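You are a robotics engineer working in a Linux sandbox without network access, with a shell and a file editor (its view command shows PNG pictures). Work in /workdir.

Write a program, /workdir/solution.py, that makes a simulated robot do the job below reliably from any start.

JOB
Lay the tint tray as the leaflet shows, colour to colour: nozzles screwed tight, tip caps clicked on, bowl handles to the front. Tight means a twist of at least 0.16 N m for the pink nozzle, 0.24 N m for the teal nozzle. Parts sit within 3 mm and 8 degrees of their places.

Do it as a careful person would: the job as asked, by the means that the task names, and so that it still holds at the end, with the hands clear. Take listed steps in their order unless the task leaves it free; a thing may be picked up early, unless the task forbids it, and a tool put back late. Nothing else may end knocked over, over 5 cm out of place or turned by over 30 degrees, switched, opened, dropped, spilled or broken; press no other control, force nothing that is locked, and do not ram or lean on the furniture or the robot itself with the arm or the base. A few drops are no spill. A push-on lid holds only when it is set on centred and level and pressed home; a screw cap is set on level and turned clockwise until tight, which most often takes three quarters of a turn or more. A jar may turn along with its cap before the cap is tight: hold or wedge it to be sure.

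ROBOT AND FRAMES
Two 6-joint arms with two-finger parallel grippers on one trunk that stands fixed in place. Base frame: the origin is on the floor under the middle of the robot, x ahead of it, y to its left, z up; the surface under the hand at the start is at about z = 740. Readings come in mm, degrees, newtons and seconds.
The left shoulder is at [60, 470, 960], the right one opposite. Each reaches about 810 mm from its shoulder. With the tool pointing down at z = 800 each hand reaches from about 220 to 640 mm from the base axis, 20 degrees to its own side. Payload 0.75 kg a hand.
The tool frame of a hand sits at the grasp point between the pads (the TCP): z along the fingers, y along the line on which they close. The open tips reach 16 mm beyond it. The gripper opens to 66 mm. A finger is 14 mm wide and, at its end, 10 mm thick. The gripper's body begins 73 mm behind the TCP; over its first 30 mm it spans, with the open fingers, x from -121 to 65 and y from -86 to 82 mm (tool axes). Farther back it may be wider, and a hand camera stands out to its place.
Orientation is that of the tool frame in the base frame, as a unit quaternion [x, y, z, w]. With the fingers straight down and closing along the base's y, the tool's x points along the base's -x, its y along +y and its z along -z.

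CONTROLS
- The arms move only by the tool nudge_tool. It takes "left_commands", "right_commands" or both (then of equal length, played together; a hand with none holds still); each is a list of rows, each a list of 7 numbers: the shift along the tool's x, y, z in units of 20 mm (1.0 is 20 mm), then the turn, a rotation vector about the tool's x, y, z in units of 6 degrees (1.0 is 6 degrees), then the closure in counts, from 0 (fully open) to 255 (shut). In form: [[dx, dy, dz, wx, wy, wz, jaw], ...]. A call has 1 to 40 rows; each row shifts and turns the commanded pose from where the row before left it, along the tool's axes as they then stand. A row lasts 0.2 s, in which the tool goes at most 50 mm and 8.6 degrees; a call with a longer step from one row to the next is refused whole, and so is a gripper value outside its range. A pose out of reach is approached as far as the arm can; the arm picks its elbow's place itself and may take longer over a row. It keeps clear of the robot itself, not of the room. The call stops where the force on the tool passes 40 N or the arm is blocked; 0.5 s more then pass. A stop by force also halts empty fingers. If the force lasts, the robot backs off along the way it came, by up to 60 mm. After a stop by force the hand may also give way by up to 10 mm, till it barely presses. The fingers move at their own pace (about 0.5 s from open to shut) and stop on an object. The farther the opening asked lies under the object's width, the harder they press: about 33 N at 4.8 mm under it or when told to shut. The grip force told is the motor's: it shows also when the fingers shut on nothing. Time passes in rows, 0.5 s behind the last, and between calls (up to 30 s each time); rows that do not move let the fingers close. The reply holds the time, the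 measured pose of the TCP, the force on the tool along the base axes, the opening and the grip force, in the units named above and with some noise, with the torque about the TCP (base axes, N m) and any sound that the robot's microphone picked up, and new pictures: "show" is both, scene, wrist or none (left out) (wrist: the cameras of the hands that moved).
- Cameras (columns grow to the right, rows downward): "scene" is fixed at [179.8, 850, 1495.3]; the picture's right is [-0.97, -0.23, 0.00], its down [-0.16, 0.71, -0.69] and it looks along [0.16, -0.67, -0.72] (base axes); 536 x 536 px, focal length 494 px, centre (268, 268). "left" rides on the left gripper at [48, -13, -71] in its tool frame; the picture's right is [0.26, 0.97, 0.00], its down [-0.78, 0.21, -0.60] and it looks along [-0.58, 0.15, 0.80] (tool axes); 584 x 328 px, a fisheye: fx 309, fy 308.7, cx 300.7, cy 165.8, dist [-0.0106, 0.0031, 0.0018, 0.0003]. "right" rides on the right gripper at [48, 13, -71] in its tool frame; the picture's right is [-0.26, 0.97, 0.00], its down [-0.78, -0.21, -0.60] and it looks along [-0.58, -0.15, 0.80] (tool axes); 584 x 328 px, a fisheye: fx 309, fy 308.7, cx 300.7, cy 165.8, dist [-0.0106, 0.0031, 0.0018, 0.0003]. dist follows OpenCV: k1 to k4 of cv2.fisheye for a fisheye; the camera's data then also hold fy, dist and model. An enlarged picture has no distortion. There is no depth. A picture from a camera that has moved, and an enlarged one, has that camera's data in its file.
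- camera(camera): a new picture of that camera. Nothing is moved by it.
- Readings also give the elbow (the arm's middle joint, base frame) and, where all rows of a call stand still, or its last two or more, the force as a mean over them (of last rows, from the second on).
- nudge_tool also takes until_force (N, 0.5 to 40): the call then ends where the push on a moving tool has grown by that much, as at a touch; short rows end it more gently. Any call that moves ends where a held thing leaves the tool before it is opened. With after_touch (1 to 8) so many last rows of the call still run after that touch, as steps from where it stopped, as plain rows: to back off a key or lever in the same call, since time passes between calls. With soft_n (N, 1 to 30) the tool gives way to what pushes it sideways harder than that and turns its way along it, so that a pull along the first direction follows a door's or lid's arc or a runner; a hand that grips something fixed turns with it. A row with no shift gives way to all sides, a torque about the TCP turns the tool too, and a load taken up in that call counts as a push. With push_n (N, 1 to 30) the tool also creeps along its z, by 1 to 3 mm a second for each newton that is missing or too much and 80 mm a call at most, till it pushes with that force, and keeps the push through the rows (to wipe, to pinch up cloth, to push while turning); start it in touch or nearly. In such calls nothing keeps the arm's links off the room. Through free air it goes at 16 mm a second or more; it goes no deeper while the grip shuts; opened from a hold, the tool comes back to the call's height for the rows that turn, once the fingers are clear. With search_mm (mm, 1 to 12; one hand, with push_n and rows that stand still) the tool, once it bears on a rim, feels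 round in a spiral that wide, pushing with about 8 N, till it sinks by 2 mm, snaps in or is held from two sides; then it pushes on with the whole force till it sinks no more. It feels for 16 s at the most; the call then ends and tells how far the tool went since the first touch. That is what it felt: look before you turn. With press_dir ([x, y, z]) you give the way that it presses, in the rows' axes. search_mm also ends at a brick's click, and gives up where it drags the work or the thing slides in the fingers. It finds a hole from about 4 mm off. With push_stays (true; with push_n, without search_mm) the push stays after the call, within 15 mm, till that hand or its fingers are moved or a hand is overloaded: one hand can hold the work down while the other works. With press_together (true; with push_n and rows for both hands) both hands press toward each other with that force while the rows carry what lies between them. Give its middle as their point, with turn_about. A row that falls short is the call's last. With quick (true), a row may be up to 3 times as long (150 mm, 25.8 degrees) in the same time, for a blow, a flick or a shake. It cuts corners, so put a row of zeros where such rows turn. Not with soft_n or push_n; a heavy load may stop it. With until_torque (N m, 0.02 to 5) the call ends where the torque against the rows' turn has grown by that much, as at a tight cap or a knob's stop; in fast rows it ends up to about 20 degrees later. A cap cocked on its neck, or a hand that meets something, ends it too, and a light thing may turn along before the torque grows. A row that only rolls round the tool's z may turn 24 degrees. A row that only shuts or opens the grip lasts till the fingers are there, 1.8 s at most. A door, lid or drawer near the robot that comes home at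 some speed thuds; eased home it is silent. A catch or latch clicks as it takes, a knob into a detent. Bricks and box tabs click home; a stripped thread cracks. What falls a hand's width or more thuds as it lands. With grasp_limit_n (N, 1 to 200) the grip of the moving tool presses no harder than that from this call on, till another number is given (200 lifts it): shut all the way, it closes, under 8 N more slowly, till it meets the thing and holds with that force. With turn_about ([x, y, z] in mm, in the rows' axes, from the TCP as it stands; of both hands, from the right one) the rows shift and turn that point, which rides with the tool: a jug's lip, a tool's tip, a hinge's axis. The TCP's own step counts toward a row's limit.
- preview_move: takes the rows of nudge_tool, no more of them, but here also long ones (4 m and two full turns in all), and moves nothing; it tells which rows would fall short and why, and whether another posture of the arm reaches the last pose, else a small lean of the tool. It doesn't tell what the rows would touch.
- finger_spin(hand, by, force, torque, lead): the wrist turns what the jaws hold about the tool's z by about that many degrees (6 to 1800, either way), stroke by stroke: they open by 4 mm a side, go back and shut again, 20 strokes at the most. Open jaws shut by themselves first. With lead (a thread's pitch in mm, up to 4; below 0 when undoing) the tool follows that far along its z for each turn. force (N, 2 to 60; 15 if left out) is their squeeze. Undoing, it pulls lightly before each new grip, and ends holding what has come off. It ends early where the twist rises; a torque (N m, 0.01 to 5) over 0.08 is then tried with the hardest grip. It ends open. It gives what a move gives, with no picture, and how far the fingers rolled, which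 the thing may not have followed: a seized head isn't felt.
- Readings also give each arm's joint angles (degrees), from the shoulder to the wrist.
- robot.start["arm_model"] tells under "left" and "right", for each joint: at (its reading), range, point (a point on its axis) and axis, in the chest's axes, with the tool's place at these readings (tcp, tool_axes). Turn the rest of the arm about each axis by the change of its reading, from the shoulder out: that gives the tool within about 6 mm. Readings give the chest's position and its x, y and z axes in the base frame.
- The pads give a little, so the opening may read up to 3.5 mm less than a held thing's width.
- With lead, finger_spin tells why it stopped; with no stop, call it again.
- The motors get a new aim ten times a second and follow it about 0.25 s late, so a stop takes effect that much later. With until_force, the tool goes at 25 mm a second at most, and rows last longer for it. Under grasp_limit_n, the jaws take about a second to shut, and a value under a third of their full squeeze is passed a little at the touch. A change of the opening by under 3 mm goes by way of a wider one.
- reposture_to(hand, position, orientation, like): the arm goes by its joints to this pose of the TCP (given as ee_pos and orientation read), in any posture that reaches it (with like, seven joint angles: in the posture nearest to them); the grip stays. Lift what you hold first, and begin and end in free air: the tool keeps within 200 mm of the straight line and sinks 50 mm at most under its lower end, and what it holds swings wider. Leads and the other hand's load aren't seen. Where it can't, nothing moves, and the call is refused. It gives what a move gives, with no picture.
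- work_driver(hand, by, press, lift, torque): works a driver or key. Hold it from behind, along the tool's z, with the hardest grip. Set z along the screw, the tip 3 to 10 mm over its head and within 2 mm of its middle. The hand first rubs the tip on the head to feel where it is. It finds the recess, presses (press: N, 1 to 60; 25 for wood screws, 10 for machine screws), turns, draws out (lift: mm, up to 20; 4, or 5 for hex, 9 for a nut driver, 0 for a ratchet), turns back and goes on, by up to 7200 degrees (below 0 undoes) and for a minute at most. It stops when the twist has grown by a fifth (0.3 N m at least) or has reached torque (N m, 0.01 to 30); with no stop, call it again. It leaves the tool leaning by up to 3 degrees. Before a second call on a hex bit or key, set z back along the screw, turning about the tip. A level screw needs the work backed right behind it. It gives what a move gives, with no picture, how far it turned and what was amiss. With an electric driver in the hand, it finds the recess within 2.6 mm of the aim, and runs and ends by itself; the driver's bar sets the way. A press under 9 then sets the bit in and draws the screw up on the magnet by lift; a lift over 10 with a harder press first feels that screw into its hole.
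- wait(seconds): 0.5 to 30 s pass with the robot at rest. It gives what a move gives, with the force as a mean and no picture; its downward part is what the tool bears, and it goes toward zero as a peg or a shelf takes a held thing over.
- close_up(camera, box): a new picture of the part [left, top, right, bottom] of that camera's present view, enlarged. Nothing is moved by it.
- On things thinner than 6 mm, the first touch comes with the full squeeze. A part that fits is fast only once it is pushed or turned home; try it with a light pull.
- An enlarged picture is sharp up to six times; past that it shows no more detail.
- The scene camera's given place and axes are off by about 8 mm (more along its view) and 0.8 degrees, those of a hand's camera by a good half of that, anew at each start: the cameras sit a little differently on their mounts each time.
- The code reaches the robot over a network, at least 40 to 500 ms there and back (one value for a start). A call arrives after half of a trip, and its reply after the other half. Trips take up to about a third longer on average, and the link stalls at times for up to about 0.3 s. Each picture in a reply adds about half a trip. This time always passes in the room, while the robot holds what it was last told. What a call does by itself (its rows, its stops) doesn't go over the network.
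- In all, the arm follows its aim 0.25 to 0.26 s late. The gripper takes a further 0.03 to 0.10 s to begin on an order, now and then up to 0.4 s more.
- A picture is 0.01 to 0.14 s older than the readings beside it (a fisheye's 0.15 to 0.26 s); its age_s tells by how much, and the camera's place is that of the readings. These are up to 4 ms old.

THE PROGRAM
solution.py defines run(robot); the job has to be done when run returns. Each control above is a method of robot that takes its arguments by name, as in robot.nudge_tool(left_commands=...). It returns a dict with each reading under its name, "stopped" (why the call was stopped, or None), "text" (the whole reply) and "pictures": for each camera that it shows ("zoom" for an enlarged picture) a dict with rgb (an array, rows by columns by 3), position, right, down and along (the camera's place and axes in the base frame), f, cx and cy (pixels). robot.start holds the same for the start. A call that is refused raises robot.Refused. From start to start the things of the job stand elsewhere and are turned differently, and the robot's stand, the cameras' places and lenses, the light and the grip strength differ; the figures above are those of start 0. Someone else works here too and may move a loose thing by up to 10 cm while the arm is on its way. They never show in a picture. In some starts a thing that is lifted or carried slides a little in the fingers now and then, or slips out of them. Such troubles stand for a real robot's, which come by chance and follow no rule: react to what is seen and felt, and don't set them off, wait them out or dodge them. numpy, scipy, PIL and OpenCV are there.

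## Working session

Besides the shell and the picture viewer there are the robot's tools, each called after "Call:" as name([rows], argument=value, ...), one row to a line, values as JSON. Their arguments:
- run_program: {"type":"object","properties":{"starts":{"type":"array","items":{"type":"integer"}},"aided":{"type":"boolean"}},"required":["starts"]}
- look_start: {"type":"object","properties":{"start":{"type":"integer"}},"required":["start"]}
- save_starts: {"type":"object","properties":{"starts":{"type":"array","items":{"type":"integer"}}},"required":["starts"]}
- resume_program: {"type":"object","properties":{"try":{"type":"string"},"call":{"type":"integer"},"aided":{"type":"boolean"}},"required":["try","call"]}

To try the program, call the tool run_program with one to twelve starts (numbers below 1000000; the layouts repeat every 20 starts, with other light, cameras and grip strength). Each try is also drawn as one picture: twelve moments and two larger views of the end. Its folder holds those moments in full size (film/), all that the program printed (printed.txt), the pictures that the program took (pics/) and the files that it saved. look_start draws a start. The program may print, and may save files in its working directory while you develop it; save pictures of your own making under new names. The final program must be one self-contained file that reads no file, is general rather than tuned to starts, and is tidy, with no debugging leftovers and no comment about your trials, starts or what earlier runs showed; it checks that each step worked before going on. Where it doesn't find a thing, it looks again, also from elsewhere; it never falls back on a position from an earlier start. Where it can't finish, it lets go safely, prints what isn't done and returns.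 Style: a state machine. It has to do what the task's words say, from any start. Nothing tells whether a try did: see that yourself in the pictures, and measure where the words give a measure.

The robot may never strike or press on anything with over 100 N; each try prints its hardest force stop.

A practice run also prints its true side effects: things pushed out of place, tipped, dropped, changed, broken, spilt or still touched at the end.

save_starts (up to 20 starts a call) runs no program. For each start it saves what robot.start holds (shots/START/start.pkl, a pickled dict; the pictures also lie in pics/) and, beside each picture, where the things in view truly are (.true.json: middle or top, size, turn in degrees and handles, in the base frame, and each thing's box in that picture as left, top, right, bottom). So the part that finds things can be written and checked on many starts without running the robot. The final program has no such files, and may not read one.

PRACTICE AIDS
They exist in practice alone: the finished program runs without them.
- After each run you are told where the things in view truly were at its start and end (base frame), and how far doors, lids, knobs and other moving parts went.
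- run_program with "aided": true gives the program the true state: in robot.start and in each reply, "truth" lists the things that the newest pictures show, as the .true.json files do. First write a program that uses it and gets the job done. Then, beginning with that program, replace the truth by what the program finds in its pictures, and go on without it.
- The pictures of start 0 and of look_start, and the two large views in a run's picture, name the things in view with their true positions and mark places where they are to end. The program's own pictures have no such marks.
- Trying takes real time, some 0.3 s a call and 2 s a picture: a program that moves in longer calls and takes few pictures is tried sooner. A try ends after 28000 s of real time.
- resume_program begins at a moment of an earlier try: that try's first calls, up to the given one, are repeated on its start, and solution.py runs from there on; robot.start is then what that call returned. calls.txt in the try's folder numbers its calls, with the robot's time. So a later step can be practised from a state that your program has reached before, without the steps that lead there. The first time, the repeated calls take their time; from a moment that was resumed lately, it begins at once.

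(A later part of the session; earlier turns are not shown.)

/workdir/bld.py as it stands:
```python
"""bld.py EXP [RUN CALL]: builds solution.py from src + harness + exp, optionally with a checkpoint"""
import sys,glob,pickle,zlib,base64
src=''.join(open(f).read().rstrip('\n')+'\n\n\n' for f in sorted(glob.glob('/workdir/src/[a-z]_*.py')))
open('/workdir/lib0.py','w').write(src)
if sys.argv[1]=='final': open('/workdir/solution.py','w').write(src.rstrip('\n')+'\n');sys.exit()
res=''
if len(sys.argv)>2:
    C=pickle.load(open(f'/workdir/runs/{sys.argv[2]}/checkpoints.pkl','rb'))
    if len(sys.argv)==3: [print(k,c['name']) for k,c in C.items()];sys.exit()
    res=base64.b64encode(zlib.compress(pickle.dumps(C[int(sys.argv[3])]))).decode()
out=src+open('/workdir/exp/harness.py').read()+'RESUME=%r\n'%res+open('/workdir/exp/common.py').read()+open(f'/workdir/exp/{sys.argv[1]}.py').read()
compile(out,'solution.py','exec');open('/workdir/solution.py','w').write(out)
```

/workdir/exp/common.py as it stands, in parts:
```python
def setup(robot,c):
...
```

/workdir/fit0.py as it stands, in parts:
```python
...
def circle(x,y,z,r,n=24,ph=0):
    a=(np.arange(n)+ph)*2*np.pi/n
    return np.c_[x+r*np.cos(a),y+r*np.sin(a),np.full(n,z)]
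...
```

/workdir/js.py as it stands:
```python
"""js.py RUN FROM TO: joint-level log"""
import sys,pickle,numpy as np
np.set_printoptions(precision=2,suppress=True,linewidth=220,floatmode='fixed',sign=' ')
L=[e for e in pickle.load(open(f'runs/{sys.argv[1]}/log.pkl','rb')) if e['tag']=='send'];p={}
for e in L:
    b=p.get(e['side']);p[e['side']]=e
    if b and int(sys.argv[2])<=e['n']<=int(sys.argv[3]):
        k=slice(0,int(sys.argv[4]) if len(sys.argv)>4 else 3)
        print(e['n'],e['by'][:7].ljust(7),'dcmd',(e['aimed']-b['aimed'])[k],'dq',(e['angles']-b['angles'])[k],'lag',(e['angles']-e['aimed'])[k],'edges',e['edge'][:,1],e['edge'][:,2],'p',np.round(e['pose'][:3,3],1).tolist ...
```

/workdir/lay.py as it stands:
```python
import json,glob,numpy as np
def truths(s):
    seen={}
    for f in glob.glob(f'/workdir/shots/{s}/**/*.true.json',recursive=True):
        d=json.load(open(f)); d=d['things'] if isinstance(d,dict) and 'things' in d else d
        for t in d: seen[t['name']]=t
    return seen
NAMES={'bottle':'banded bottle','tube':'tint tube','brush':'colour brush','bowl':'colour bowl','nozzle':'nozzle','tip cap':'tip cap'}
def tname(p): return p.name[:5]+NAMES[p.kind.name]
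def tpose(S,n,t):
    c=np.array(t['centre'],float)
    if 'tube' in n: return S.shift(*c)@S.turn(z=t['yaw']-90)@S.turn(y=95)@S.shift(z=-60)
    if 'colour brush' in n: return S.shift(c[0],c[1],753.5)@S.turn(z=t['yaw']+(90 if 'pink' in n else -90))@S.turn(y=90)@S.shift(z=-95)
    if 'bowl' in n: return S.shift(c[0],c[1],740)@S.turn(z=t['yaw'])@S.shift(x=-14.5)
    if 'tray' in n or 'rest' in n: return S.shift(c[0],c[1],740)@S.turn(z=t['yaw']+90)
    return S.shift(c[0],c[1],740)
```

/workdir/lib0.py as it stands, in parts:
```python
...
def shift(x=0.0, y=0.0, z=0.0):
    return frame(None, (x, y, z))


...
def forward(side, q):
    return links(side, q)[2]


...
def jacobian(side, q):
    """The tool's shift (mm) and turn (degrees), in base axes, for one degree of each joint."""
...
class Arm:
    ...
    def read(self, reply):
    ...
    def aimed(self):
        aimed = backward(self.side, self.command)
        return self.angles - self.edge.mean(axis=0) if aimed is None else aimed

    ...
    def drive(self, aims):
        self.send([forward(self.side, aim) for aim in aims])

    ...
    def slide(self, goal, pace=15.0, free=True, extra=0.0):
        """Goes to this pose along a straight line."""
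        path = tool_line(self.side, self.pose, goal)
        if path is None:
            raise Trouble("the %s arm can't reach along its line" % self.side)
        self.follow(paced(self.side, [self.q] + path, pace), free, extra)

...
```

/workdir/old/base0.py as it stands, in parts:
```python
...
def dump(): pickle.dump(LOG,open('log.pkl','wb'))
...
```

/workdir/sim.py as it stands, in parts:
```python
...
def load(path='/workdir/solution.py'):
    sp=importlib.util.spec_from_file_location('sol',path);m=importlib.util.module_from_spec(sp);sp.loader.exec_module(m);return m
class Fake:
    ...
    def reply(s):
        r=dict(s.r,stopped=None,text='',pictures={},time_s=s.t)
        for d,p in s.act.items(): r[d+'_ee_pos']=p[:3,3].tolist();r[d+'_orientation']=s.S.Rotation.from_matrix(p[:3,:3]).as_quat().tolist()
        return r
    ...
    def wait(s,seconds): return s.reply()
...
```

```bash
cd /workdir; grep -v "turn \|bear" runs/018_start2/notes.txt | cut -c1-200; python js.py 018_start2 172 232 | cut -c1-200
```

```text
[182 291s] TRY 0 height 14.68 off [-0.77  0.9 ] pink nozzle [412.0, 92.0, 886.0] yaw -44.0 tilt 1 | pink banded bottle [414.0, 94.0, 804.0] yaw -101.0 tilt 0
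[205 315s] TRY 1.20 height 7.16 off [1.22 3.12] pink nozzle [414.0, 95.0, 878.0] yaw -43.0 tilt 1 | pink banded bottle [413.0, 94.0, 804.0] yaw -100.0 tilt 1
[205 315s] CHECKPOINT nozzle on
[205 315s] range [-50, -45, -40, -35, -30, -25, -20, -15, -10, -5, 0, 5, 10, 15, 20, 25, 30, 35, 40]
[209 320s] STROKE 0 pink nozzle [410.0, 90.0, 879.0] yaw -78.0 tilt 2 | pink banded bottle [412.0, 92.0, 805.0] yaw -106.0 tilt 2
[212 328s] back [ 0.34  0.39 -0.01] 31
[213 330s] gap 30.10
[220 340s] STROKE 1 pink nozzle [412.0, 92.0, 878.0] yaw -149.0 tilt 1 | pink banded bottle [412.0, 92.0, 804.0] yaw -118.0 tilt 1
[223 348s] back [-0.09  0.39  0.17] 0
[224 349s] gap 30.30
[231 359s] STROKE 2 pink nozzle [412.0, 92.0, 877.0] yaw 141.0 tilt 0 | pink banded bottle [413.0, 93.0, 804.0] yaw -123.0 tilt 0
[242 375s] back [ 2.14  6.01 15.74] 8
[243 377s] gap 0.00
[250 387s] STROKE 3 pink nozzle [430.0, 126.0, 878.0] yaw -168.0 tilt 18 | pink banded bottle [420.0, 107.0, 808.0] yaw -124.0 tilt 18
[261 405s] back [ 2.4  -2.38 -4.  ] 8
[262 407s] gap 0.00
[269 416s] STROKE 4 pink nozzle [395.0, 151.0, 876.0] yaw -167.0 tilt 28 | pink banded bottle [407.0, 119.0, 811.0] yaw -128.0 tilt 28
[280 433s] back [-2.6  -2.61 -6.41] 8
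[281 434s] gap 0.10
[284 437s] pink nozzle [339.0, 202.0, 759.0] yaw -129.0 tilt 108 | pink banded bottle [389.0, 154.0, 783.0] yaw -143.0 tilt 108
[284 437s] END cpu 2
173 correct dcmd [-0.17 -0.01  0.23] dq [-0.18 -0.09  0.20] lag [ 0.17  2.70  0.00] edges [ 0.42  2.81] [ 0.26  0.03] p [413.8, 94.4, 885.4]
174 correct dcmd [ 0.27 -0.01  0.50] dq [ 0.05 -0.00  0.38] lag [-0.05  2.71 -0.11] edges [ 0.40  2.70] [ 0.11 -0.24] p [411.5, 92.9, 882.2]
175 correct dcmd [ 0.06 -0.00  0.03] dq [ 0.06  0.04 -0.27] lag [-0.05  2.75 -0.41] edges [ 0.40  2.71] [-0.02 -0.25] p [411.7, 94.2, 883.7]
176 correct dcmd [ 0.00  0.01  0.02] dq [ 0.08 -0.00  0.01] lag [ 0.02  2.74 -0.42] edges [ 0.87  3.90] [-0.12 -0.25] p [412.1, 94.3, 883.8]
177 correct dcmd [-0.26 -0.01  0.24] dq [-0.12 -0.23  1.19] lag [ 0.16  2.52  0.53] edges [ 0.87  3.90] [-0.28 -0.25] p [411.4, 91.6, 879.3]
178 correct dcmd [ 0.24 -0.01 -0.27] dq [-0.01  0.06 -0.35] lag [-0.08  2.59  0.45] edges [ 0.59  2.52] [ 0.20  0.55] p [410.8, 90.6, 879.6]
179 correct dcmd [ 0.11  1.66 -0.38] dq [ 0.04 -0.08  0.11] lag [-0.14  0.85  0.94] edges [ 0.99  3.90] [ 0.14  0.45] p [411.3, 93.2, 881.4]
180 correct dcmd [ 0.03  2.14  0.55] dq [-0.04  0.43 -0.24] lag [-0.21 -0.86  0.14] edges [-1.20  3.29] [ 0.62  1.24] p [412.9, 95.1, 879.4]
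181 correct dcmd [ 0.29  0.00  0.99] dq [ 0.05  0.01 -0.16] lag [-0.45 -0.86 -1.01] edges [-0.86  3.36] [-0.48  0.58] p [411.4, 93.6, 878.8]
183 relax   dcmd [-0.42 -2.21 -0.85] dq [-0.03 -0.01 -0.02] lag [-0.06  1.33 -0.18] edges [ 0.62  1.70] [-0.16  0.47] p [411.1, 93.6, 879.0]
184 correct dcmd [ 0.14 -0.64 -0.01] dq [ 0.07 -0.03  0.06] lag [-0.13  1.95 -0.12] edges [ 0.62  1.70] [-0.16  0.47] p [411.7, 93.1, 878.9]
185 correct dcmd [-0.00 -0.48 -0.02] dq [ 0.04 -0.18  0.09] lag [-0.09  2.24 -0.00] edges [ 0.71  2.14] [-0.12  0.50] p [410.8, 92.0, 879.6]
186 correct dcmd [-0.31 -0.17 -0.63] dq [-0.17  0.03 -0.20] lag [ 0.05  2.44  0.42] edges [ 0.73  2.24] [-0.00  0.56] p [412.6, 91.1, 880.3]
187 correct dcmd [ 0.36  1.69 -0.20] dq [ 0.09 -0.06  0.06] lag [-0.22  0.69  0.69] edges [ 0.81  2.63] [-0.09  0.42] p [413.8, 94.3, 882.7]
188 correct dcmd [ 0.03 -0.01  0.51] dq [ 0.05  0.06 -0.16] lag [-0.21  0.77  0.02] edges [-1.13  2.25] [ 0.38  1.20] p [412.3, 92.8, 881.5]
189 correct dcmd [ 0.01  1.57 -0.53] dq [ 0.04  0.61 -0.42] lag [-0.18 -0.19  0.13] edges [-0.75  3.90] [-0.81  0.49] p [414.4, 96.2, 879.3]
190 correct dcmd [-0.27 -4.18  1.21] dq [-0.16 -0.97  1.08] lag [-0.08  3.01 -0.00] edges [-0.19  3.90] [-1.02  0.13] p [410.2, 88.0, 879.5]
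191 correct dcmd [ 0.33  3.55 -1.59] dq [ 0.03  0.92 -0.90] lag [-0.38  0.37  0.68] edges [-0.37  3.01] [-0.41  1.15] p [413.5, 94.5, 878.0]
192 correct dcmd [ 0.06 -2.89  1.42] dq [-0.01 -0.04  0.52] lag [-0.44  3.22 -0.22] edges [ 0.37  3.16] [-0.69  0.68] p [411.3, 90.2, 873.2]
193 correct dcmd [ 0.08 -0.64 -1.52] dq [ 0.21 -0.39 -0.48] lag [-0.31  3.48  0.82] edges [ 0.43  3.41] [-0.22  0.96] p [412.8, 94.8, 882.3]
194 correct dcmd [-0.40  0.01  1.28] dq [-0.10 -0.60  0.57] lag [-0.02  2.87  0.10] edges [ 0.44  3.48] [-0.31  0.82] p [411.7, 92.7, 884.7]
195 correct dcmd [-0.04  2.70  0.09] dq [-0.09  0.26  0.30] lag [-0.07  0.43  0.32] edges [ 0.32  2.87] [ 0.10  1.06] p [412.7, 93.0, 881.0]
196 correct dcmd [ 0.38  0.31 -0.94] dq [ 0.03  0.34 -0.48] lag [-0.41  0.47  0.77] edges [ 0.43  2.90] [ 0.32  1.19] p [413.3, 94.2, 880.3]
197 correct dcmd [ 0.01  0.01  0.93] dq [ 0.18  0.05  0.36] lag [-0.24  0.51  0.20] edges [ 0.33  2.76] [-0.02  0.68] p [411.1, 92.0, 876.2]
198 correct dcmd [-0.42  0.55 -1.07] dq [-0.02  0.40 -0.36] lag [ 0.16  0.37  0.90] edges [ 0.51  2.80] [ 0.20  0.82] p [412.0, 93.2, 874.5]
199 correct dcmd [-0.12  0.32 -0.01] dq [-0.09  0.44 -0.40] lag [ 0.19  0.49  0.52] edges [ 0.37  2.77] [ 0.25  0.90] p [413.1, 93.6, 872.1]
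200 correct dcmd [ 0.00  0.25 -0.00] dq [-0.02  0.15 -0.19] lag [ 0.17  0.38  0.33] edges [ 0.49  2.79] [-0.14  0.67] p [413.4, 94.6, 872.0]
201 correct dcmd [-0.00 -2.26  0.94] dq [ 0.02 -0.06  0.03] lag [ 0.19  2.59 -0.58] edges [ 0.24  2.63] [-0.43  0.24] p [412.7, 93.4, 871.7]
202 correct dcmd [-0.00  2.39  0.14] dq [-0.07 -0.12  0.46] lag [ 0.11  0.07 -0.26] edges [ 0.23  2.59] [-0.66  0.10] p [413.5, 94.5, 871.7]
203 correct dcmd [-0.00 -1.90  0.47] dq [-0.06 -0.28  0.26] lag [ 0.06  1.69 -0.47] edges [-2.06  1.94] [-0.51  0.42] p [412.4, 91.8, 871.9]
204 correct dcmd [ 0.46  3.66 -0.92] dq [ 0.13  0.40 -0.32] lag [-0.27 -1.57  0.14] edges [-1.92  1.69] [-0.47  0.44] p [413.4, 95.7, 871.3]
206 follow  dcmd [ 2.08 -2.35  0.16] dq [ 2.25 -0.40  0.38] lag [-0.10  0.37  0.36] edges [ 0.62  1.70] [-0.16  0.47] p [411.4, 92.6, 871.9]
207 follow  dcmd [ 2.12  2.08 -3.18] dq [ 1.94  1.56 -3.18] lag [-0.27 -0.15  0.36] edges [ 0.62  1.70] [-0.16  0.47] p [410.9, 91.8, 872.0]
208 follow  dcmd [ 1.76  3.13 -6.09] dq [ 1.75  3.22 -6.36] lag [-0.28 -0.06  0.08] edges [ 0.62  1.70] [-0.16  0.47] p [410.1, 92.1, 872.2]
210 relax   dcmd [-0.23 -1.19 -0.11] dq [ 0.02  0.05 -0.13] lag [-0.03  1.18  0.06] edges [ 0.62  1.70] [-0.16  0.47] p [409.8, 92.2, 872.2]
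211 work    dcmd [ 0.00  0.00  0.00] dq [ 0.02  0.01 -0.02] lag [-0.01  1.19  0.04] edges [ 0.62  1.70] [-0.16  0.47] p [410.0, 92.0, 872.3]
212 follow  dcmd [-11.68   6.33 -11.41] dq [-11.49   5.91 -11.37] lag [ 0.18  0.77  0.07] edges [ 0.62  1.70] [-0.16  0.47] p [413.1, 91.9, 872.0]
213 work    dcmd [ 0.00  0.00  0.00] dq [-0.13  0.03  0.11] lag [ 0.05  0.80  0.19] edges [ 0.77  1.73] [-0.56  0.23] p [413.7, 92.1, 871.7]
214 follow  dcmd [ 1.92 -6.61 13.06] dq [ 1.94 -6.53 12.61] lag [ 0.07  0.88 -0.26] edges [ 0.71  1.72] [-0.32  0.37] p [411.8, 91.7, 871.7]
215 follow  dcmd [ 1.94 -3.13  6.05] dq [ 1.94 -3.07  5.95] lag [ 0.08  0.93 -0.36] edges [ 0.71  1.72] [-0.32  0.37] p [411.0, 91.6, 871.5]
216 follow  dcmd [ 2.14 -1.36  2.66] dq [ 2.14 -1.43  2.78] lag [ 0.07  0.86 -0.24] edges [ 0.71  1.72] [-0.32  0.37] p [410.5, 91.5, 871.6]
217 follow  dcmd [ 2.21  1.20 -1.08] dq [ 2.13  0.39 -0.81] lag [-0.01  0.05  0.02] edges [ 0.71  1.72] [-0.32  0.37] p [410.0, 92.0, 871.7]
218 follow  dcmd [ 2.11  1.75 -3.40] dq [ 1.93  1.55 -3.06] lag [-0.18 -0.15  0.36] edges [ 0.71  1.72] [-0.32  0.37] p [409.4, 91.9, 871.8]
219 follow  dcmd [ 1.59  2.91 -5.66] dq [ 1.52  2.74 -5.32] lag [-0.25 -0.32  0.70] edges [ 0.71  1.72] [-0.32  0.37] p [409.0, 92.1, 871.8]
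221 relax   dcmd [-0.20 -1.45  0.54] dq [ 0.02  0.04 -0.00] lag [-0.03  1.18  0.16] edges [ 0.71  1.72] [-0.32  0.37] p [409.2, 92.3, 871.6]
222 work    dcmd [ 0.00  0.00  0.00] dq [ 0.04  0.12 -0.26] lag [ 0.01  1.30 -0.10] edges [ 0.71  1.72] [-0.32  0.37] p [409.5, 92.2, 871.8]
223 follow  dcmd [-11.70   6.58 -12.00] dq [-11.61   5.71 -10.90] lag [ 0.10  0.42  1.00] edges [ 0.71  1.72] [-0.32  0.37] p [413.6, 91.8, 871.5]
224 work    dcmd [ 0.00  0.00  0.00] dq [-0.01  0.20 -0.44] lag [ 0.09  0.62  0.55] edges [ 0.42  1.66] [ 0.05  1.00] p [413.6, 91.7, 871.6]
225 follow  dcmd [ 1.92 -6.45 12.71] dq [ 2.01 -6.32 12.25] lag [ 0.18  0.76  0.09] edges [ 0.54  1.68] [-0.17  0.62] p [411.2, 91.9, 871.2]
226 follow  dcmd [ 1.95 -3.13  6.12] dq [ 1.86 -2.86  5.56] lag [ 0.10  1.02 -0.47] edges [ 0.54  1.68] [-0.17  0.62] p [411.2, 92.1, 871.2]
227 follow  dcmd [ 2.14 -1.35  2.62] dq [ 2.09 -1.52  2.98] lag [ 0.05  0.86 -0.12] edges [ 0.54  1.68] [-0.17  0.62] p [410.7, 91.7, 871.2]
228 follow  dcmd [ 2.21  1.33 -1.16] dq [ 2.12  0.25 -0.53] lag [-0.04 -0.22  0.51] edges [ 0.54  1.68] [-0.17  0.62] p [410.2, 92.0, 871.3]
229 follow  dcmd [ 2.10  1.77 -3.43] dq [ 2.00  1.92 -3.75] lag [-0.15 -0.07  0.20] edges [ 0.54  1.68] [-0.17  0.62] p [410.4, 92.5, 871.4]
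230 follow  dcmd [ 1.59  2.92 -5.68] dq [ 1.49  2.77 -5.39] lag [-0.25 -0.22  0.48] edges [ 0.54  1.68] [-0.17  0.62] p [410.1, 92.6, 871.4]
232 relax   dcmd [-0.20 -1.48  0.58] dq [ 0.00 -0.07  0.23] lag [-0.05  1.19  0.13] edges [ 0.54  1.68] [-0.17  0.62] p [410.2, 92.8, 871.2]
```

```bash
cd /workdir; cat > an1.py <<'E'
import sys,pickle;from lib0 import *
np.set_printoptions(precision=2,suppress=True,linewidth=220,floatmode='fixed',sign=' ')
L=pickle.load(open(f'runs/{sys.argv[1]}/log.pkl','rb'));C={e['n']:e for e in L if e['tag']=='call'}
X=[];Y=[];N=[]
for e in L:
    if e['tag']!='send':continue
    r=C[e['n']]['reply'];s=e['side'];J=jacobian(s,e['angles']);J[:3]*=180/np.pi/1000
    tau=J.T@np.r_[r[s+'_contact_force'],r[s+'_ft_torque']];X.append(e['angles']-e['aimed']);Y.append(tau);N.append(e['n'])
X=np.array(X);Y=np.array(Y)
R=[]
for j in range(6):
    A=np.c_[X[:,j],np.ones(len(X))];c=np.linalg.lstsq(A,Y[:,j],rcond=None)[0];res=(Y[:,j]-A@c)/c[0];R.append(res)
    print(j,'K',round(np.degrees(c[0]),1),'zero at',round(-c[1]/c[0],2),'res deg',res.std().round(2),'autocorr',np.corrcoef(res[1:],res[:-1])[0,1].round(2),'tau range',Y[:,j].min().round(2),Y[:,j].max().round(2))
R=np.array(R).T;print(np.corrcoef(R.T))
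for n,x,y,r in list(zip(N,X,Y,R))[int(sys.argv[2]):int(sys.argv[3])]: print(n,x,y,r)
E
python an1.py 018_start2 0 24; grep -n "jitter\|wander" -r old/*.py exp/*.py | head
```

```text
0 K 182.6 zero at -0.03 res deg 0.33 autocorr 0.3 tau range -2.93 2.67
1 K 64.5 zero at 1.71 res deg 2.6 autocorr 0.46 tau range -10.92 5.42
2 K 166.9 zero at 0.33 res deg 1.31 autocorr 0.22 tau range -8.46 6.3
3 K 30.1 zero at -0.02 res deg 0.44 autocorr 0.33 tau range -0.98 0.73
4 K 79.3 zero at -0.28 res deg 2.34 autocorr 0.32 tau range -5.28 5.7
5 K 2.8 zero at 0.04 res deg 1.15 autocorr 0.34 tau range -0.17 0.16
[[ 1.00  0.47  0.48  0.08  0.47  0.09]
 [ 0.47  1.00  0.80  0.18  0.80  0.25]
 [ 0.48  0.80  1.00  0.15  0.84  0.23]
 [ 0.08  0.18  0.15  1.00  0.21  0.40]
 [ 0.47  0.80  0.84  0.21  1.00  0.17]
 [ 0.09  0.25  0.23  0.40  0.17  1.00]]
172 [ 0.19  2.78  0.03  0.33  0.89 -0.22] [ 0.32  3.72  2.84 -0.04  1.25 -0.01] [-0.12  2.24  1.28 -0.43 -0.27  0.12]
173 [ 0.17  2.70  0.00  0.29  0.61  0.01] [ 0.35  1.49  0.00 -0.04 -0.40  0.02] [-0.09  0.34  0.33 -0.39 -1.18  0.42]
174 [-0.05  2.71 -0.11  0.23  0.46  0.02] [-0.16  3.13  1.92  0.07  0.35  0.02] [-0.03  1.78  1.10 -0.11 -0.48  0.47]
175 [-0.05  2.75 -0.41  0.21  0.93 -0.11] [-0.56  0.85 -1.64  0.09 -1.65  0.00] [-0.16 -0.29  0.18 -0.05 -2.40  0.21]
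176 [ 0.02  2.74 -0.42  0.25  0.80 -0.37] [-0.30 -0.78 -4.23 -0.07 -3.33 -0.03] [-0.15 -1.72 -0.70 -0.40 -3.48 -0.21]
177 [ 0.16  2.52  0.53 -0.09 -0.26 -0.08] [ 0.15 -1.41 -5.87 -0.04 -4.44  0.04] [-0.15 -2.06 -2.21 -0.02 -3.23  0.86]
178 [-0.08  2.59  0.45  0.21  0.12 -0.08] [-0.07  3.46  1.49  0.01 -0.14 -0.01] [ 0.02  2.19  0.40 -0.21 -0.49 -0.01]
179 [-0.14  0.85  0.94  0.15  0.02 -0.11] [ 0.22  0.94  1.68  0.07  1.28  0.07] [ 0.18  1.69 -0.03 -0.04  0.62  1.58]
180 [-0.21 -0.86  0.14  0.05 -0.37  0.25] [-0.63 -4.22  0.82  0.30  2.14  0.07] [-0.01 -1.17  0.47  0.49  1.64  1.27]
181 [-0.45 -0.86 -1.01  0.16 -0.69  0.50] [ -1.06 -10.92  -8.46   0.17  -3.65   0.06] [ 0.09 -7.12 -1.56  0.14 -2.22  0.79]
183 [-0.06  1.33 -0.18 -0.27  0.42  0.30] [-0.14 -2.79 -4.10  0.04 -2.48  0.05] [-0.01 -2.10 -0.89  0.32 -2.48  0.79]
184 [-0.13  1.95 -0.12 -0.18 -0.31  0.60] [ 0.05 -1.84 -4.46 -0.14 -3.40 -0.06] [ 0.11 -1.87 -1.08 -0.11 -2.42 -1.74]
185 [-0.09  2.24 -0.00 -0.17 -0.44  0.61] [-0.46 -1.97 -5.96 -0.02 -4.70  0.02] [-0.09 -2.27 -1.71  0.11 -3.24 -0.19]
186 [ 0.05  2.44  0.42 -0.17  0.23  0.44] [ 0.23  1.52 -0.16 -0.03 -0.59  0.04] [-0.01  0.62 -0.15  0.09 -0.93  0.34]
187 [-0.22  0.69  0.69 -0.13 -0.21  0.45] [-0.46  2.06  5.46  0.27  3.93  0.06] [ 0.05  2.85  1.52  0.62  2.78  0.87]
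188 [-0.21  0.77  0.02 -0.00 -0.10  0.19] [-0.51 -1.98 -1.09  0.05 -0.36  0.01] [ 0.02 -0.81 -0.06  0.07 -0.44  0.04]
189 [-0.18 -0.19  0.13  0.06 -0.36  0.12] [-0.46 -1.78  2.83  0.16  3.03  0.04] [ 0.00  0.32  1.17  0.22  2.28  0.66]
190 [-0.08  3.01 -0.00 -0.12 -0.05  0.27] [ 0.15 -0.34 -5.50 -0.01 -4.88  0.03] [ 0.09 -1.61 -1.55  0.08 -3.76  0.42]
191 [-0.38  0.37  0.68 -0.25  0.59  0.21] [ 0.13  1.54  5.23  0.08  4.22  0.01] [ 0.38  2.70  1.44  0.39  2.19  0.06]
192 [-0.44  3.22 -0.22 -0.52  0.03  0.46] [-0.38  1.10 -4.52 -0.08 -4.69 -0.07] [ 0.29 -0.53 -1.00  0.35 -3.69 -1.89]
193 [-0.31  3.48  0.82  0.40  0.77  0.11] [-0.36  4.34  1.47  0.29 -0.02  0.14] [ 0.17  2.09  0.02  0.13 -1.06  2.75]
194 [-0.02  2.87  0.10  0.05 -0.27  0.24] [-0.13  0.16 -5.07  0.04 -4.81  0.02] [-0.06 -1.02 -1.52  0.00 -3.48  0.30]
195 [-0.07  0.43  0.32 -0.17  0.34  0.27] [ 0.08 -0.82  0.96 -0.03  1.30 -0.00] [ 0.06  0.55  0.34  0.10  0.33 -0.27]
196 [-0.41  0.47  0.77 -0.08  0.44  0.19] [-0.49  0.69  3.02  0.06  2.67 -0.10] [ 0.23  1.86  0.60  0.18  1.21 -2.15]
```

```bash
cd /workdir; cat > exp/x4.py <<'E'
def work(robot,c):
    room,sight,hands=setup(robot,c)
    arm=next(a for a in room.arms if a.load)
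    arm.slide(shift(z=70)@arm.pose)
    aim=arm.aimed.copy();D=[]
    def go(d,rows,tag):
        nonlocal aim
        a=aim;aim=aim+d;arm.drive([a+d*min(1,(i+1)/max(1,rows-1)) for i in range(rows)]);D.append((tag,arm.aimed.copy(),arm.angles.copy(),arm.reply['left_contact_force'],arm.reply['left_joint angles']))
    for i in range(6): go(np.zeros(6),2,'zero')
    for way in(1,-1,1):
        for i in range(26): go(np.ones(6)*0.16*way,2,'s%+d'%way)
        for i in range(4): go(np.zeros(6),2,'zero')
    for i in range(4): arm.read(robot.wait(seconds=2));D.append(('wait',arm.aimed.copy(),arm.angles.copy(),arm.reply['left_contact_force'],arm.reply['left_joint angles']))
    for i in range(24): go(np.ones(6)*4*(-1)**(i+1),6,'big')
    for i in range(24): go(np.ones(6)*4*(-1)**(i+1),16,'slow')
    pickle.dump(D,open('D.pkl','wb'))
E
python bld.py x4 016_start2 171
```

```text
(no output)
```

Call:
resume_program(try="016_start2", call=171, aided=true)

```text
start 2: the program ran to its end; ended at 532 s after 149 calls; force stops 0; side effects: lay nozzle pink is still touched; picture: runs/019_start2/film.png
truly, at the start (base frame, mm): tint tray middle [353.0, 56.0, 766.0], turned -88.0 degrees; pink colour bowl middle [538.0, 395.0, 766.0], turned -15.0 degrees; pink banded bottle middle [594.0, -240.0, 797.0], turned 135.0 degrees; pink tint tube middle [287.0, -200.0, 750.0], turned 15.0 degrees; pink colour brush middle [543.0, 132.0, 753.0], turned 170.0 degrees; teal colour bowl middle [350.0, 356.0, 766.0], turned 30.0 degrees; teal banded bottle middle [543.0, -64.0, 797.0], turned 90.0 degrees; teal tint tube middle [373.0, -198.0, 750.0], turned 3.0 degrees; teal colour brush middle [590.0, 93.0, 753.0], turned 170.0 degrees; pink nozzle middle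 [569.0, -128.0, 765.0], turned -122.0 degrees; pink tip cap middle [464.0, -188.0, 749.0], turned 100.0 degrees; teal nozzle middle [503.0, -142.0, 765.0], turned 171.0 degrees; teal tip cap middle [528.0, -192.0, 749.0], turned -59.0 degrees; brush rest middle [567.0, 112.0, 745.0], turned -100.0 degrees
truly, at the end (base frame, mm): tint tray middle [353.0, 56.0, 766.0], turned -88.0 degrees; pink colour bowl middle [538.0, 395.0, 766.0], turned -15.0 degrees; pink banded bottle middle [414.0, 94.0, 804.0], turned -101.0 degrees; pink tint tube middle [287.0, -200.0, 750.0], turned 15.0 degrees; pink colour brush middle [543.0, 132.0, 753.0], turned 170.0 degrees; teal colour bowl middle [350.0, 356.0, 766.0], turned 30.0 degrees; teal banded bottle middle [416.0, 22.0, 804.0], turned 104.0 degrees; teal tint tube middle [373.0, -198.0, 750.0], turned 3.0 degrees; teal colour brush middle [590.0, 93.0, 753.0], turned 170.0 degrees; pink nozzle middle [370.0, 84.0, 889.0], turned -32.0 degrees; teal nozzle middle [503.0, -142.0, 765.0], turned 171.0 degrees; brush rest middle [567.0, 112.0, 745.0], turned -100.0 degrees; pink mailer right front ear middle [305.0, 712.0, 741.0], turned to -0.0 degrees (shut 90.0, open 0.0); pink mailer right inner wall middle [385.0, 634.0, 741.0], turned to -0.0 degrees (shut 90.0, open 0.0); pink mailer right wall top middle [385.0, 667.0, 741.0], turned to -0.0 degrees (shut 90.0, open 0.0); pink mailer right outer wall middle [385.0, 701.0, 741.0], turned to -0.0 degrees (shut 90.0, open 0.0)
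truly, parts that move: pink mailer right front ear turns from 90 (shut) to 0 (open) degrees: -0 at the start, -0 to -0 on the way, -0 at the end; pink mailer right inner wall turns from 90 (shut) to 0 (open) degrees: -0 at the start, -0 to -0 on the way, -0 at the end; pink mailer right wall top turns from 90 (shut) to 0 (open) degrees: -0 at the start, -0 to -0 on the way, -0 at the end; pink mailer right outer wall turns from 90 (shut) to 0 (open) degrees: -0 at the start, -0 to -0 on the way, -0 at the end; pink mailer front wall turns from 90 (shut) to 0 (open) degrees: 0 at the start, 0 to 0 on the way, 0 at the end
```

```bash
cd /workdir; cat > plot.py <<'E'
import numpy as np,cv2
COL=[(0,0,0),(0,0,220),(220,0,0),(0,150,0),(200,0,200),(0,150,200)]
def plot(panels,out,w=1100,h=150):
    ims=[]
    for title,series in panels:
        im=np.full((h,w,3),255,np.uint8);S=[np.asarray(s,float) for s in series]
        S=[s if s.ndim==2 else np.c_[np.arange(len(s)),s] for s in S];A=np.concatenate(S);lo,hi=np.nanmin(A,0),np.nanmax(A,0)+1e-9
        f=lambda p:(int(50+(p[0]-lo[0])/(hi[0]-lo[0])*(w-60)),int(h-14-(p[1]-lo[1])/(hi[1]-lo[1])*(h-24)))
        for ax in(0,1):
            r=hi[ax]-lo[ax];st=10**np.floor(np.log10(r/4));st*=[k for k in(1,2,5,10) if r/(st*k)<(7 if ax else 20)][0]
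            for v in np.arange(np.ceil(lo[ax]/st)*st,hi[ax],st):
                a,b=(f((lo[0],v)),f((hi[0],v))) if ax else (f((v,lo[1])),f((v,hi[1])))
                cv2.line(im,a,b,(225,)*3);cv2.putText(im,'%g'%round(v,4),(2,a[1]+4) if ax else (a[0]-8,h-2),0,0.35,(80,)*3)
        for s,c in zip(S,COL*9):
            P=[f(p) for p in s if np.isfinite(p).all()];cv2.polylines(im,[np.array(P)],False,c,1,cv2.LINE_AA);[cv2.circle(im,p,1,c,-1) for p in P]
        cv2.putText(im,title,(55,12),0,0.45,(0,0,160));ims.append(im)
    cv2.imwrite(out,np.concatenate(ims))
E
python - <<'E'
import pickle,numpy as np;from plot import plot
D=pickle.load(open('runs/019_start2/D.pkl','rb'));A=np.array([d[1] for d in D]);Q=np.array([d[2] for d in D])
plot([('joint %d: lag (black), q-q0 (red)'%j,[(Q-A)[:,j],(Q-Q[0])[:100,j]]) for j in range(6)],'pics/id1.png',h=170)
np.set_printoptions(precision=2,suppress=True)
for a,b in((100,124),(124,148)):
  for k in(0,1): X=(Q-A)[a+k:b:2];print(a,k,X.mean(0),X.std(0))
E
```

```text
100 0 [0.12 3.08 0.66 0.12 0.24 0.18] [0.09 0.24 0.58 0.19 0.3  0.18]
100 1 [-0.22  0.46  0.11 -0.15 -0.06 -0.15] [0.09 0.29 0.55 0.14 0.26 0.12]
124 0 [0.1  3.07 0.55 0.07 0.2  0.23] [0.07 0.2  0.37 0.16 0.21 0.12]
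124 1 [-0.16  0.35  0.38 -0.06 -0.2  -0.22] [0.06 0.17 0.22 0.14 0.18 0.15]
```

View /workdir/pics/id1.png

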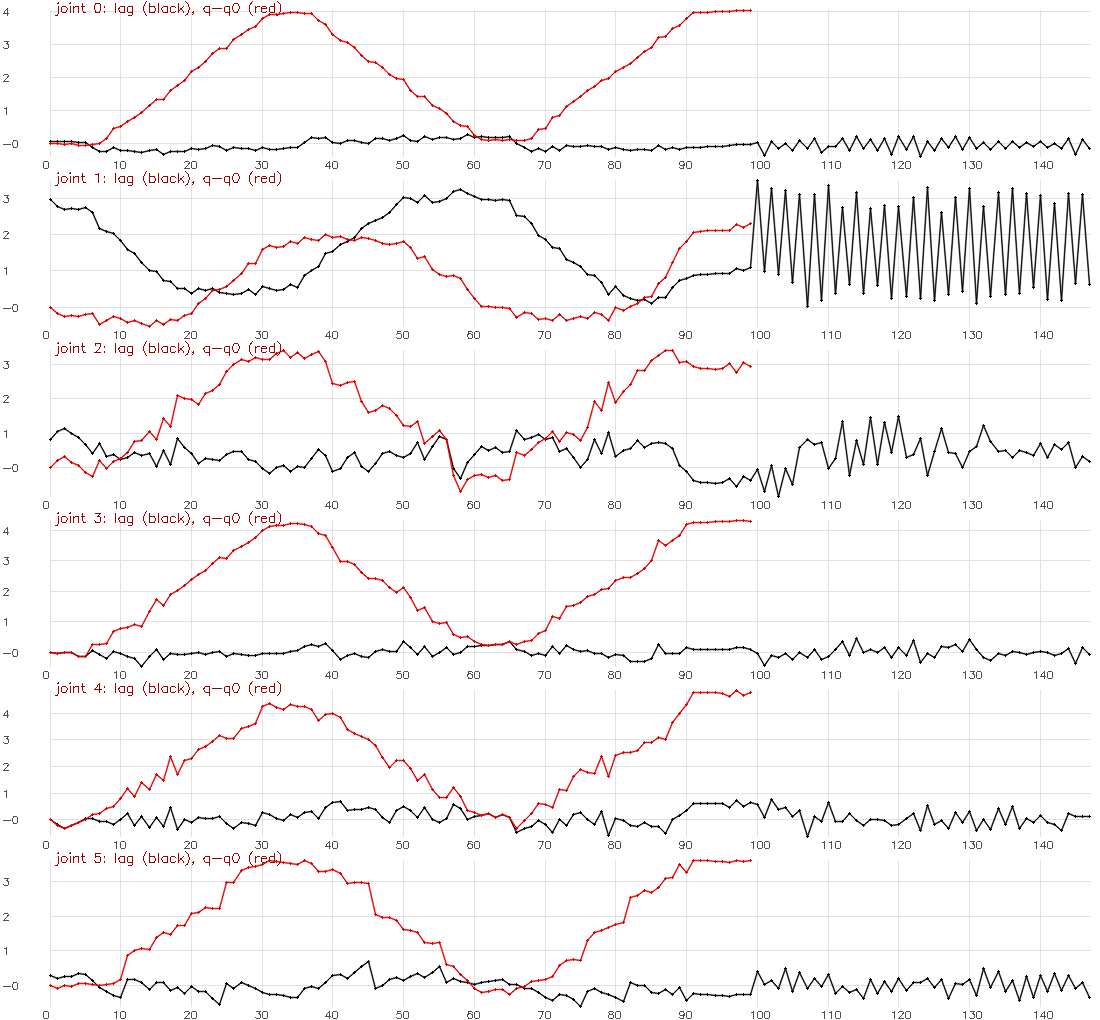

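```bash
cd /workdir; python - <<'E'
import pickle,numpy as np;from plot import plot;from lib0 import *
D=pickle.load(open('runs/019_start2/D.pkl','rb'));A=np.array([d[1] for d in D]);Q=np.array([d[2] for d in D]);j=np.array([d[4] for d in D])
Jq=np.c_[-j[:,0],j[:,1],j[:,3],j[:,4],j[:,5],j[:,6]]
np.set_printoptions(precision=2,suppress=True,linewidth=200)
print('Q-J mean',(Q-Jq).mean(0),'std',(Q-Jq).std(0),'j2',np.ptp(j[:,2]))
for k in list(range(0,6))+list(range(92,100)): print(D[k][0],Q[k],Jq[k],forward('left',Q[k])[:3,3],D[k][3])
L=pickle.load(open('runs/019_start2/log.pkl','rb'));print([e['reply']['left_orientation'] for e in L if e['tag']=='call'][97:101])
plot([('joint %d: lag by joint readings'%k,[(Jq-A)[:,k],(Jq-Jq[0])[:100,k]]) for k in (1,2,4)],'pics/id1.png',h=170)
E
```

```text
Q-J mean [  8.73  77.86 -69.22   0.26 -31.45  58.63] std [1.57 0.89 1.48 1.61 1.67 1.52] j2 0.0
zero [57.31 49.19 41.09 -2.2  61.24  6.19] [ 50.6 -27.9 112.   -0.3  94.9 -50.6] [ 411.5 1030.1  934.2] [-0.7, 0.2, -0.6]
zero [57.31 49.01 41.3  -2.24 61.03  6.09] [ 50.6 -27.9 112.   -0.3  94.9 -50.6] [ 411.4 1030.2  935.1] [0.8, 0.7, -0.2]
zero [57.3  48.93 41.4  -2.21 60.9   6.17] [ 50.6 -27.9 112.   -0.3  94.9 -50.6] [ 411.7 1030.2  935.6] [-0.4, -0.5, -0.8]
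zero [57.3  48.96 41.25 -2.2  61.02  6.15] [ 50.6 -27.9 112.   -0.3  94.9 -50.6] [ 411.7 1030.3  936.1] [0.0, -0.9, 0.4]
zero [57.26 48.92 41.14 -2.34 61.12  6.23] [ 50.6 -27.9 112.   -0.3  94.9 -50.6] [ 411.8 1030.3  937.1] [0.1, -0.6, -0.1]
zero [57.25 48.97 40.95 -2.34 61.26  6.22] [ 50.6 -27.9 112.   -0.3  94.9 -50.6] [ 411.9 1030.4  937.6] [-0.4, -0.6, -0.8]
zero [61.28 51.28 43.97  2.05 66.03  9.8 ] [ 50.6 -27.9 112.   -0.3  94.9 -50.6] [ 370.5 1023.   884.7] [-0.4, -0.1, 0.2]
zero [61.29 51.3  43.96  2.06 66.02  9.78] [ 50.6 -27.9 112.   -0.3  94.9 -50.6] [ 370.4 1023.1  884.6] [0.8, 0.4, -0.8]
zero [61.3  51.32 43.94  2.06 66.02  9.77] [ 50.6 -27.9 112.   -0.3  94.9 -50.6] [ 370.3 1023.2  884.5] [-0.4, 0.5, 0.3]
zero [61.3  51.32 43.96  2.06 66.    9.77] [ 50.6 -27.9 112.   -0.3  94.9 -50.6] [ 370.3 1023.2  884.4] [0.5, 0.4, 0.3]
wait [61.32 51.31 44.1   2.07 65.88  9.74] [ 50.6 -27.9 112.   -0.3  94.9 -50.6] [ 370.1 1023.2  883.8] [0.2, 0.9, -0.6]
wait [61.35 51.47 43.85  2.12 66.12  9.8 ] [ 50.6 -27.9 112.   -0.3  94.9 -50.6] [ 369.9 1023.2  883.3] [-0.7, -0.8, -0.2]
wait [61.36 51.4  44.14  2.13 65.91  9.78] [ 50.6 -27.9 112.   -0.3  94.9 -50.6] [ 369.7 1023.   882.5] [0.3, 0.2, 0.3]
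wait [61.36 51.49 44.01  2.07 66.04  9.8 ] [ 50.6 -27.9 112.   -0.3  94.9 -50.6] [ 369.5 1023.   882.1] [0.4, 0.2, -0.6]
[[0.0, 1.0, 0.009, 0.004], [0.0, 1.0, 0.009, 0.004], [0.0, 1.0, 0.009, 0.004], [0.0, 1.0, 0.009, 0.004]]
```

View /workdir/pics/id1.png

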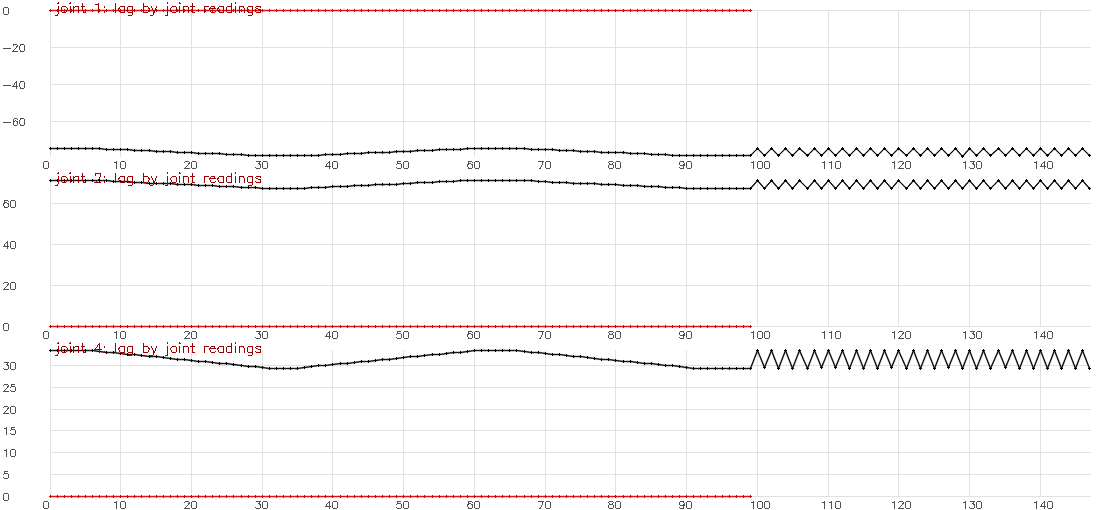

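```bash
cd /workdir; python - <<'E'
import pickle,numpy as np;from plot import plot;from lib0 import *
D=pickle.load(open('runs/019_start2/D.pkl','rb'));A=np.array([d[1] for d in D]);Q=np.array([d[2] for d in D])
L=[e['reply'] for e in pickle.load(open('runs/019_start2/log.pkl','rb')) if e['tag']=='call'][-len(D):]
j=np.array([r['right_joint angles'] for r in L])
Jq=np.c_[j[:,0],j[:,1],j[:,3],-j[:,4],j[:,5],-j[:,6]]
np.set_printoptions(precision=2,suppress=True,linewidth=200)
print('Q-J mean',(Q-Jq).mean(0),'std',(Q-Jq).std(0),'j2',np.ptp(j[:,2]))
for k in list(range(0,6))+list(range(92,100)): print(D[k][0],Q[k],Jq[k],L[k]['right_ee_pos'],L[k]['right_contact_force'],L[k]['right_ft_torque'])
P=np.array([forward('right',q)[:3,3]-forward('right',a)[:3,3] for q,a in zip(Q,A)]);r=np.array([np.cos(np.radians(Q[:,0])),np.sin(np.radians(Q[:,0]))]).T
plot([('joint %d: lag by joint readings'%k,[(Jq-A)[:,k],(Jq-Jq[0])[:100,k]]) for k in (1,2,4)]+[('radial lag mm',[(P[:,:2]*r).sum(1)]),('z lag',[P[:,2]])],'pics/id1.png',h=170)
E
```

```text
Q-J mean [-0.   -0.02  0.06 -0.01 -0.08 -0.03] std [0.03 0.07 0.13 0.06 0.11 0.07] j2 0.0
zero [57.31 49.19 41.09 -2.2  61.24  6.19] [57.3 49.1 41.2 -2.3 61.2  6.2] [411.5, 90.1, 934.2] [2.2, 2.9, -6.9] [0.26, -0.1, 0.01]
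zero [57.31 49.01 41.3  -2.24 61.03  6.09] [57.3 49.1 41.2 -2.3 61.2  6.2] [411.4, 90.2, 935.1] [2.6, 4.0, -6.0] [0.27, -0.1, 0.03]
zero [57.3  48.93 41.4  -2.21 60.9   6.17] [57.3 49.  41.1 -2.3 61.2  6.2] [411.7, 90.2, 935.6] [2.3, 4.8, -6.0] [0.25, -0.07, 0.04]
zero [57.3  48.96 41.25 -2.2  61.02  6.15] [57.3 49.  41.1 -2.3 61.2  6.2] [411.7, 90.3, 936.1] [3.9, 5.1, -5.5] [0.22, -0.08, -0.01]
zero [57.26 48.92 41.14 -2.34 61.12  6.23] [57.3 49.  41.1 -2.3 61.2  6.2] [411.8, 90.3, 937.1] [3.8, 5.7, -5.2] [0.21, -0.06, 0.04]
zero [57.25 48.97 40.95 -2.34 61.26  6.22] [57.3 48.9 41.  -2.3 61.2  6.2] [411.9, 90.4, 937.6] [3.4, 5.9, -4.7] [0.2, -0.05, 0.01]
zero [61.28 51.28 43.97  2.05 66.03  9.8 ] [61.3 51.3 44.   2.1 66.   9.7] [370.5, 83.0, 884.7] [-9.0, -18.5, -1.4] [0.3, -0.05, 0.02]
zero [61.29 51.3  43.96  2.06 66.02  9.78] [61.3 51.3 43.9  2.1 66.1  9.7] [370.4, 83.1, 884.6] [-9.2, -16.6, 0.0] [0.29, -0.04, 0.01]
zero [61.3  51.32 43.94  2.06 66.02  9.77] [61.3 51.3 43.9  2.1 66.1  9.7] [370.3, 83.2, 884.5] [-8.7, -16.2, -0.1] [0.26, -0.07, 0.01]
zero [61.3  51.32 43.96  2.06 66.    9.77] [61.3 51.3 43.9  2.1 66.1  9.7] [370.3, 83.2, 884.4] [-1.8, -5.0, 2.7] [0.12, 0.01, -0.02]
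wait [61.32 51.31 44.1   2.07 65.88  9.74] [61.3 51.4 43.9  2.1 66.1  9.7] [370.1, 83.2, 883.8] [-2.0, -4.6, 1.6] [0.09, 0.02, -0.03]
wait [61.35 51.47 43.85  2.12 66.12  9.8 ] [61.4 51.4 44.   2.1 66.1  9.7] [369.9, 83.2, 883.3] [-2.0, -3.8, 1.5] [0.08, 0.03, -0.02]
wait [61.36 51.4  44.14  2.13 65.91  9.78] [61.4 51.5 44.   2.1 66.1  9.8] [369.7, 83.0, 882.5] [-2.1, -4.7, 1.5] [0.07, 0.02, -0.03]
wait [61.36 51.49 44.01  2.07 66.04  9.8 ] [61.4 51.5 44.   2.1 66.1  9.8] [369.5, 83.0, 882.1] [-2.4, -4.8, 0.3] [0.03, 0.04, 0.02]
```

View /workdir/pics/id1.png

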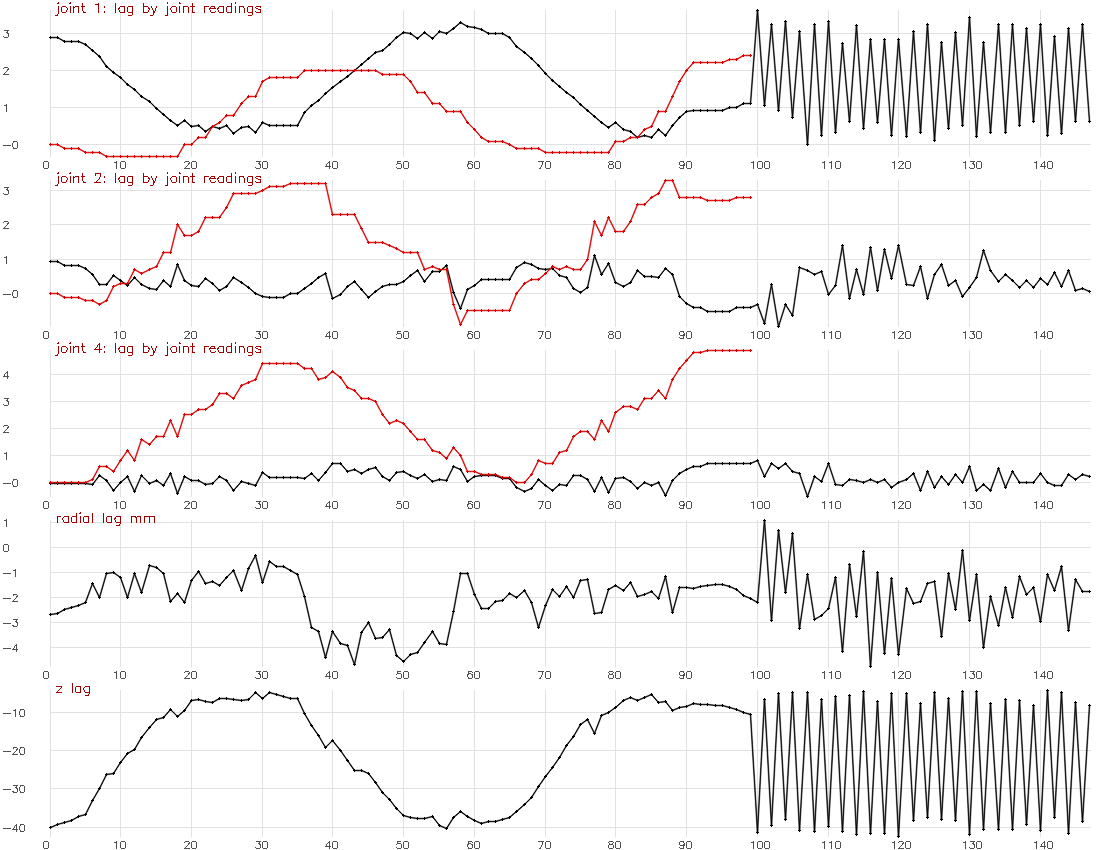

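```bash
cd /workdir; cat sim.py; python - <<'E'
import pickle,numpy as np;from lib0 import *
np.set_printoptions(precision=2,suppress=True,linewidth=200)
# lags after long follow moves in the runs with send logs
for run in('018_start2','019_start2'):
    L=[e for e in pickle.load(open(f'runs/{run}/log.pkl','rb')) if e['tag']=='send']
    print(run,L[0]['lag'])
E
```

```text
"""a crude stand-in robot for smoke tests: kinematics only, black pictures"""
import pickle,numpy as np,sys,importlib.util,os
from lay import truths
def load(path='/workdir/solution.py'):
    sp=importlib.util.spec_from_file_location('sol',path);m=importlib.util.module_from_spec(sp);sp.loader.exec_module(m);return m
class Fake:
    class Refused(Exception): pass
    def __init__(s,S,st):
        s.S=S;s.start=pickle.load(open(f'/workdir/shots/{st}/start.pkl','rb'));s.start['truth']=list(truths(st).values());s.r=dict(s.start)
        s.cmd={d:S.frame(S.Rotation.from_quat(s.start[d+'_orientation']).as_matrix(),s.start[d+'_ee_pos']) for d in('left','right')}
        s.mount={d:S.invert(s.cmd[d])@S.camera_pose(s.start['pictures'][d]) for d in s.cmd};s.act=dict(s.cmd);s.q={d:S.backward(d,s.cmd[d]) for d in s.cmd};s.t=0
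    def go(s,d):
        S=s.S;c=S.backward(d,s.cmd[d]);assert c is not None
        s.q[d]=np.clip(s.q[d],c+S.LAG_RISING,c+S.LAG_FALLING);s.act[d]=S.forward(d,s.q[d])
    def reply(s):
        r=dict(s.r,stopped=None,text='',pictures={},time_s=s.t)
        for d,p in s.act.items(): r[d+'_ee_pos']=p[:3,3].tolist();r[d+'_orientation']=s.S.Rotation.from_matrix(p[:3,:3]).as_quat().tolist()
        return r
    def reposture_to(s,hand,position,orientation): s.cmd[hand]=s.S.frame(s.S.Rotation.from_quat(orientation).as_matrix(),position);s.go(hand);return s.reply()
    def nudge_tool(s,**k):
        for d in s.cmd:
            for row in k.get(d+'_commands',[]):
                assert np.linalg.norm(row[:3])*20<=50 and np.linalg.norm(row[3:6])*6<=8.6,row
                s.cmd[d]=s.cmd[d]@s.S.step(np.r_[np.array(row[:3])*20,np.array(row[3:6])*6]);s.go(d);s.t+=.2;s.r[d+'_finger_gap']=max(66*(1-row[6]/255),s.width)
        return s.reply()
    width=0
    def wait(s,seconds): return s.reply()
    def close_up(s,camera,box):
        p=s.act[camera]@s.mount[camera];f=309*584/max(box[2]-box[0],box[3]-box[1])
        return dict(text='',stopped=None,pictures=dict(zoom=dict(rgb=np.zeros((584,584,3),np.uint8),position=p[:3,3],right=p[:3,0],down=p[:3,1],along=p[:3,2],f=f,cx=(300-box[0])*f/309,cy=(166-box[1])*f/309)))
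if __name__=='__main__':
    S=load();r=Fake(S,int(sys.argv[1]));os.chdir('/tmp')
    S.Sight.refit=lambda s,t,v,*a,**k:s.fit(t,v,*a,**k)
    pick=S.Hands.pick
    def p(s,part,leg,*a):
        r.width=leg.grip.width;return pick(s,part,leg,*a)
    S.Hands.pick=p
    S.run(r)
018_start2 [[-0.17  0.62 -0.16 -0.19 -0.04 -0.17]
 [ 0.13  1.7   0.47  0.18  0.25  0.15]]
019_start2 [[-0.17  0.62 -0.16 -0.19 -0.04 -0.17]
 [ 0.13  1.7   0.47  0.18  0.25  0.15]]
```

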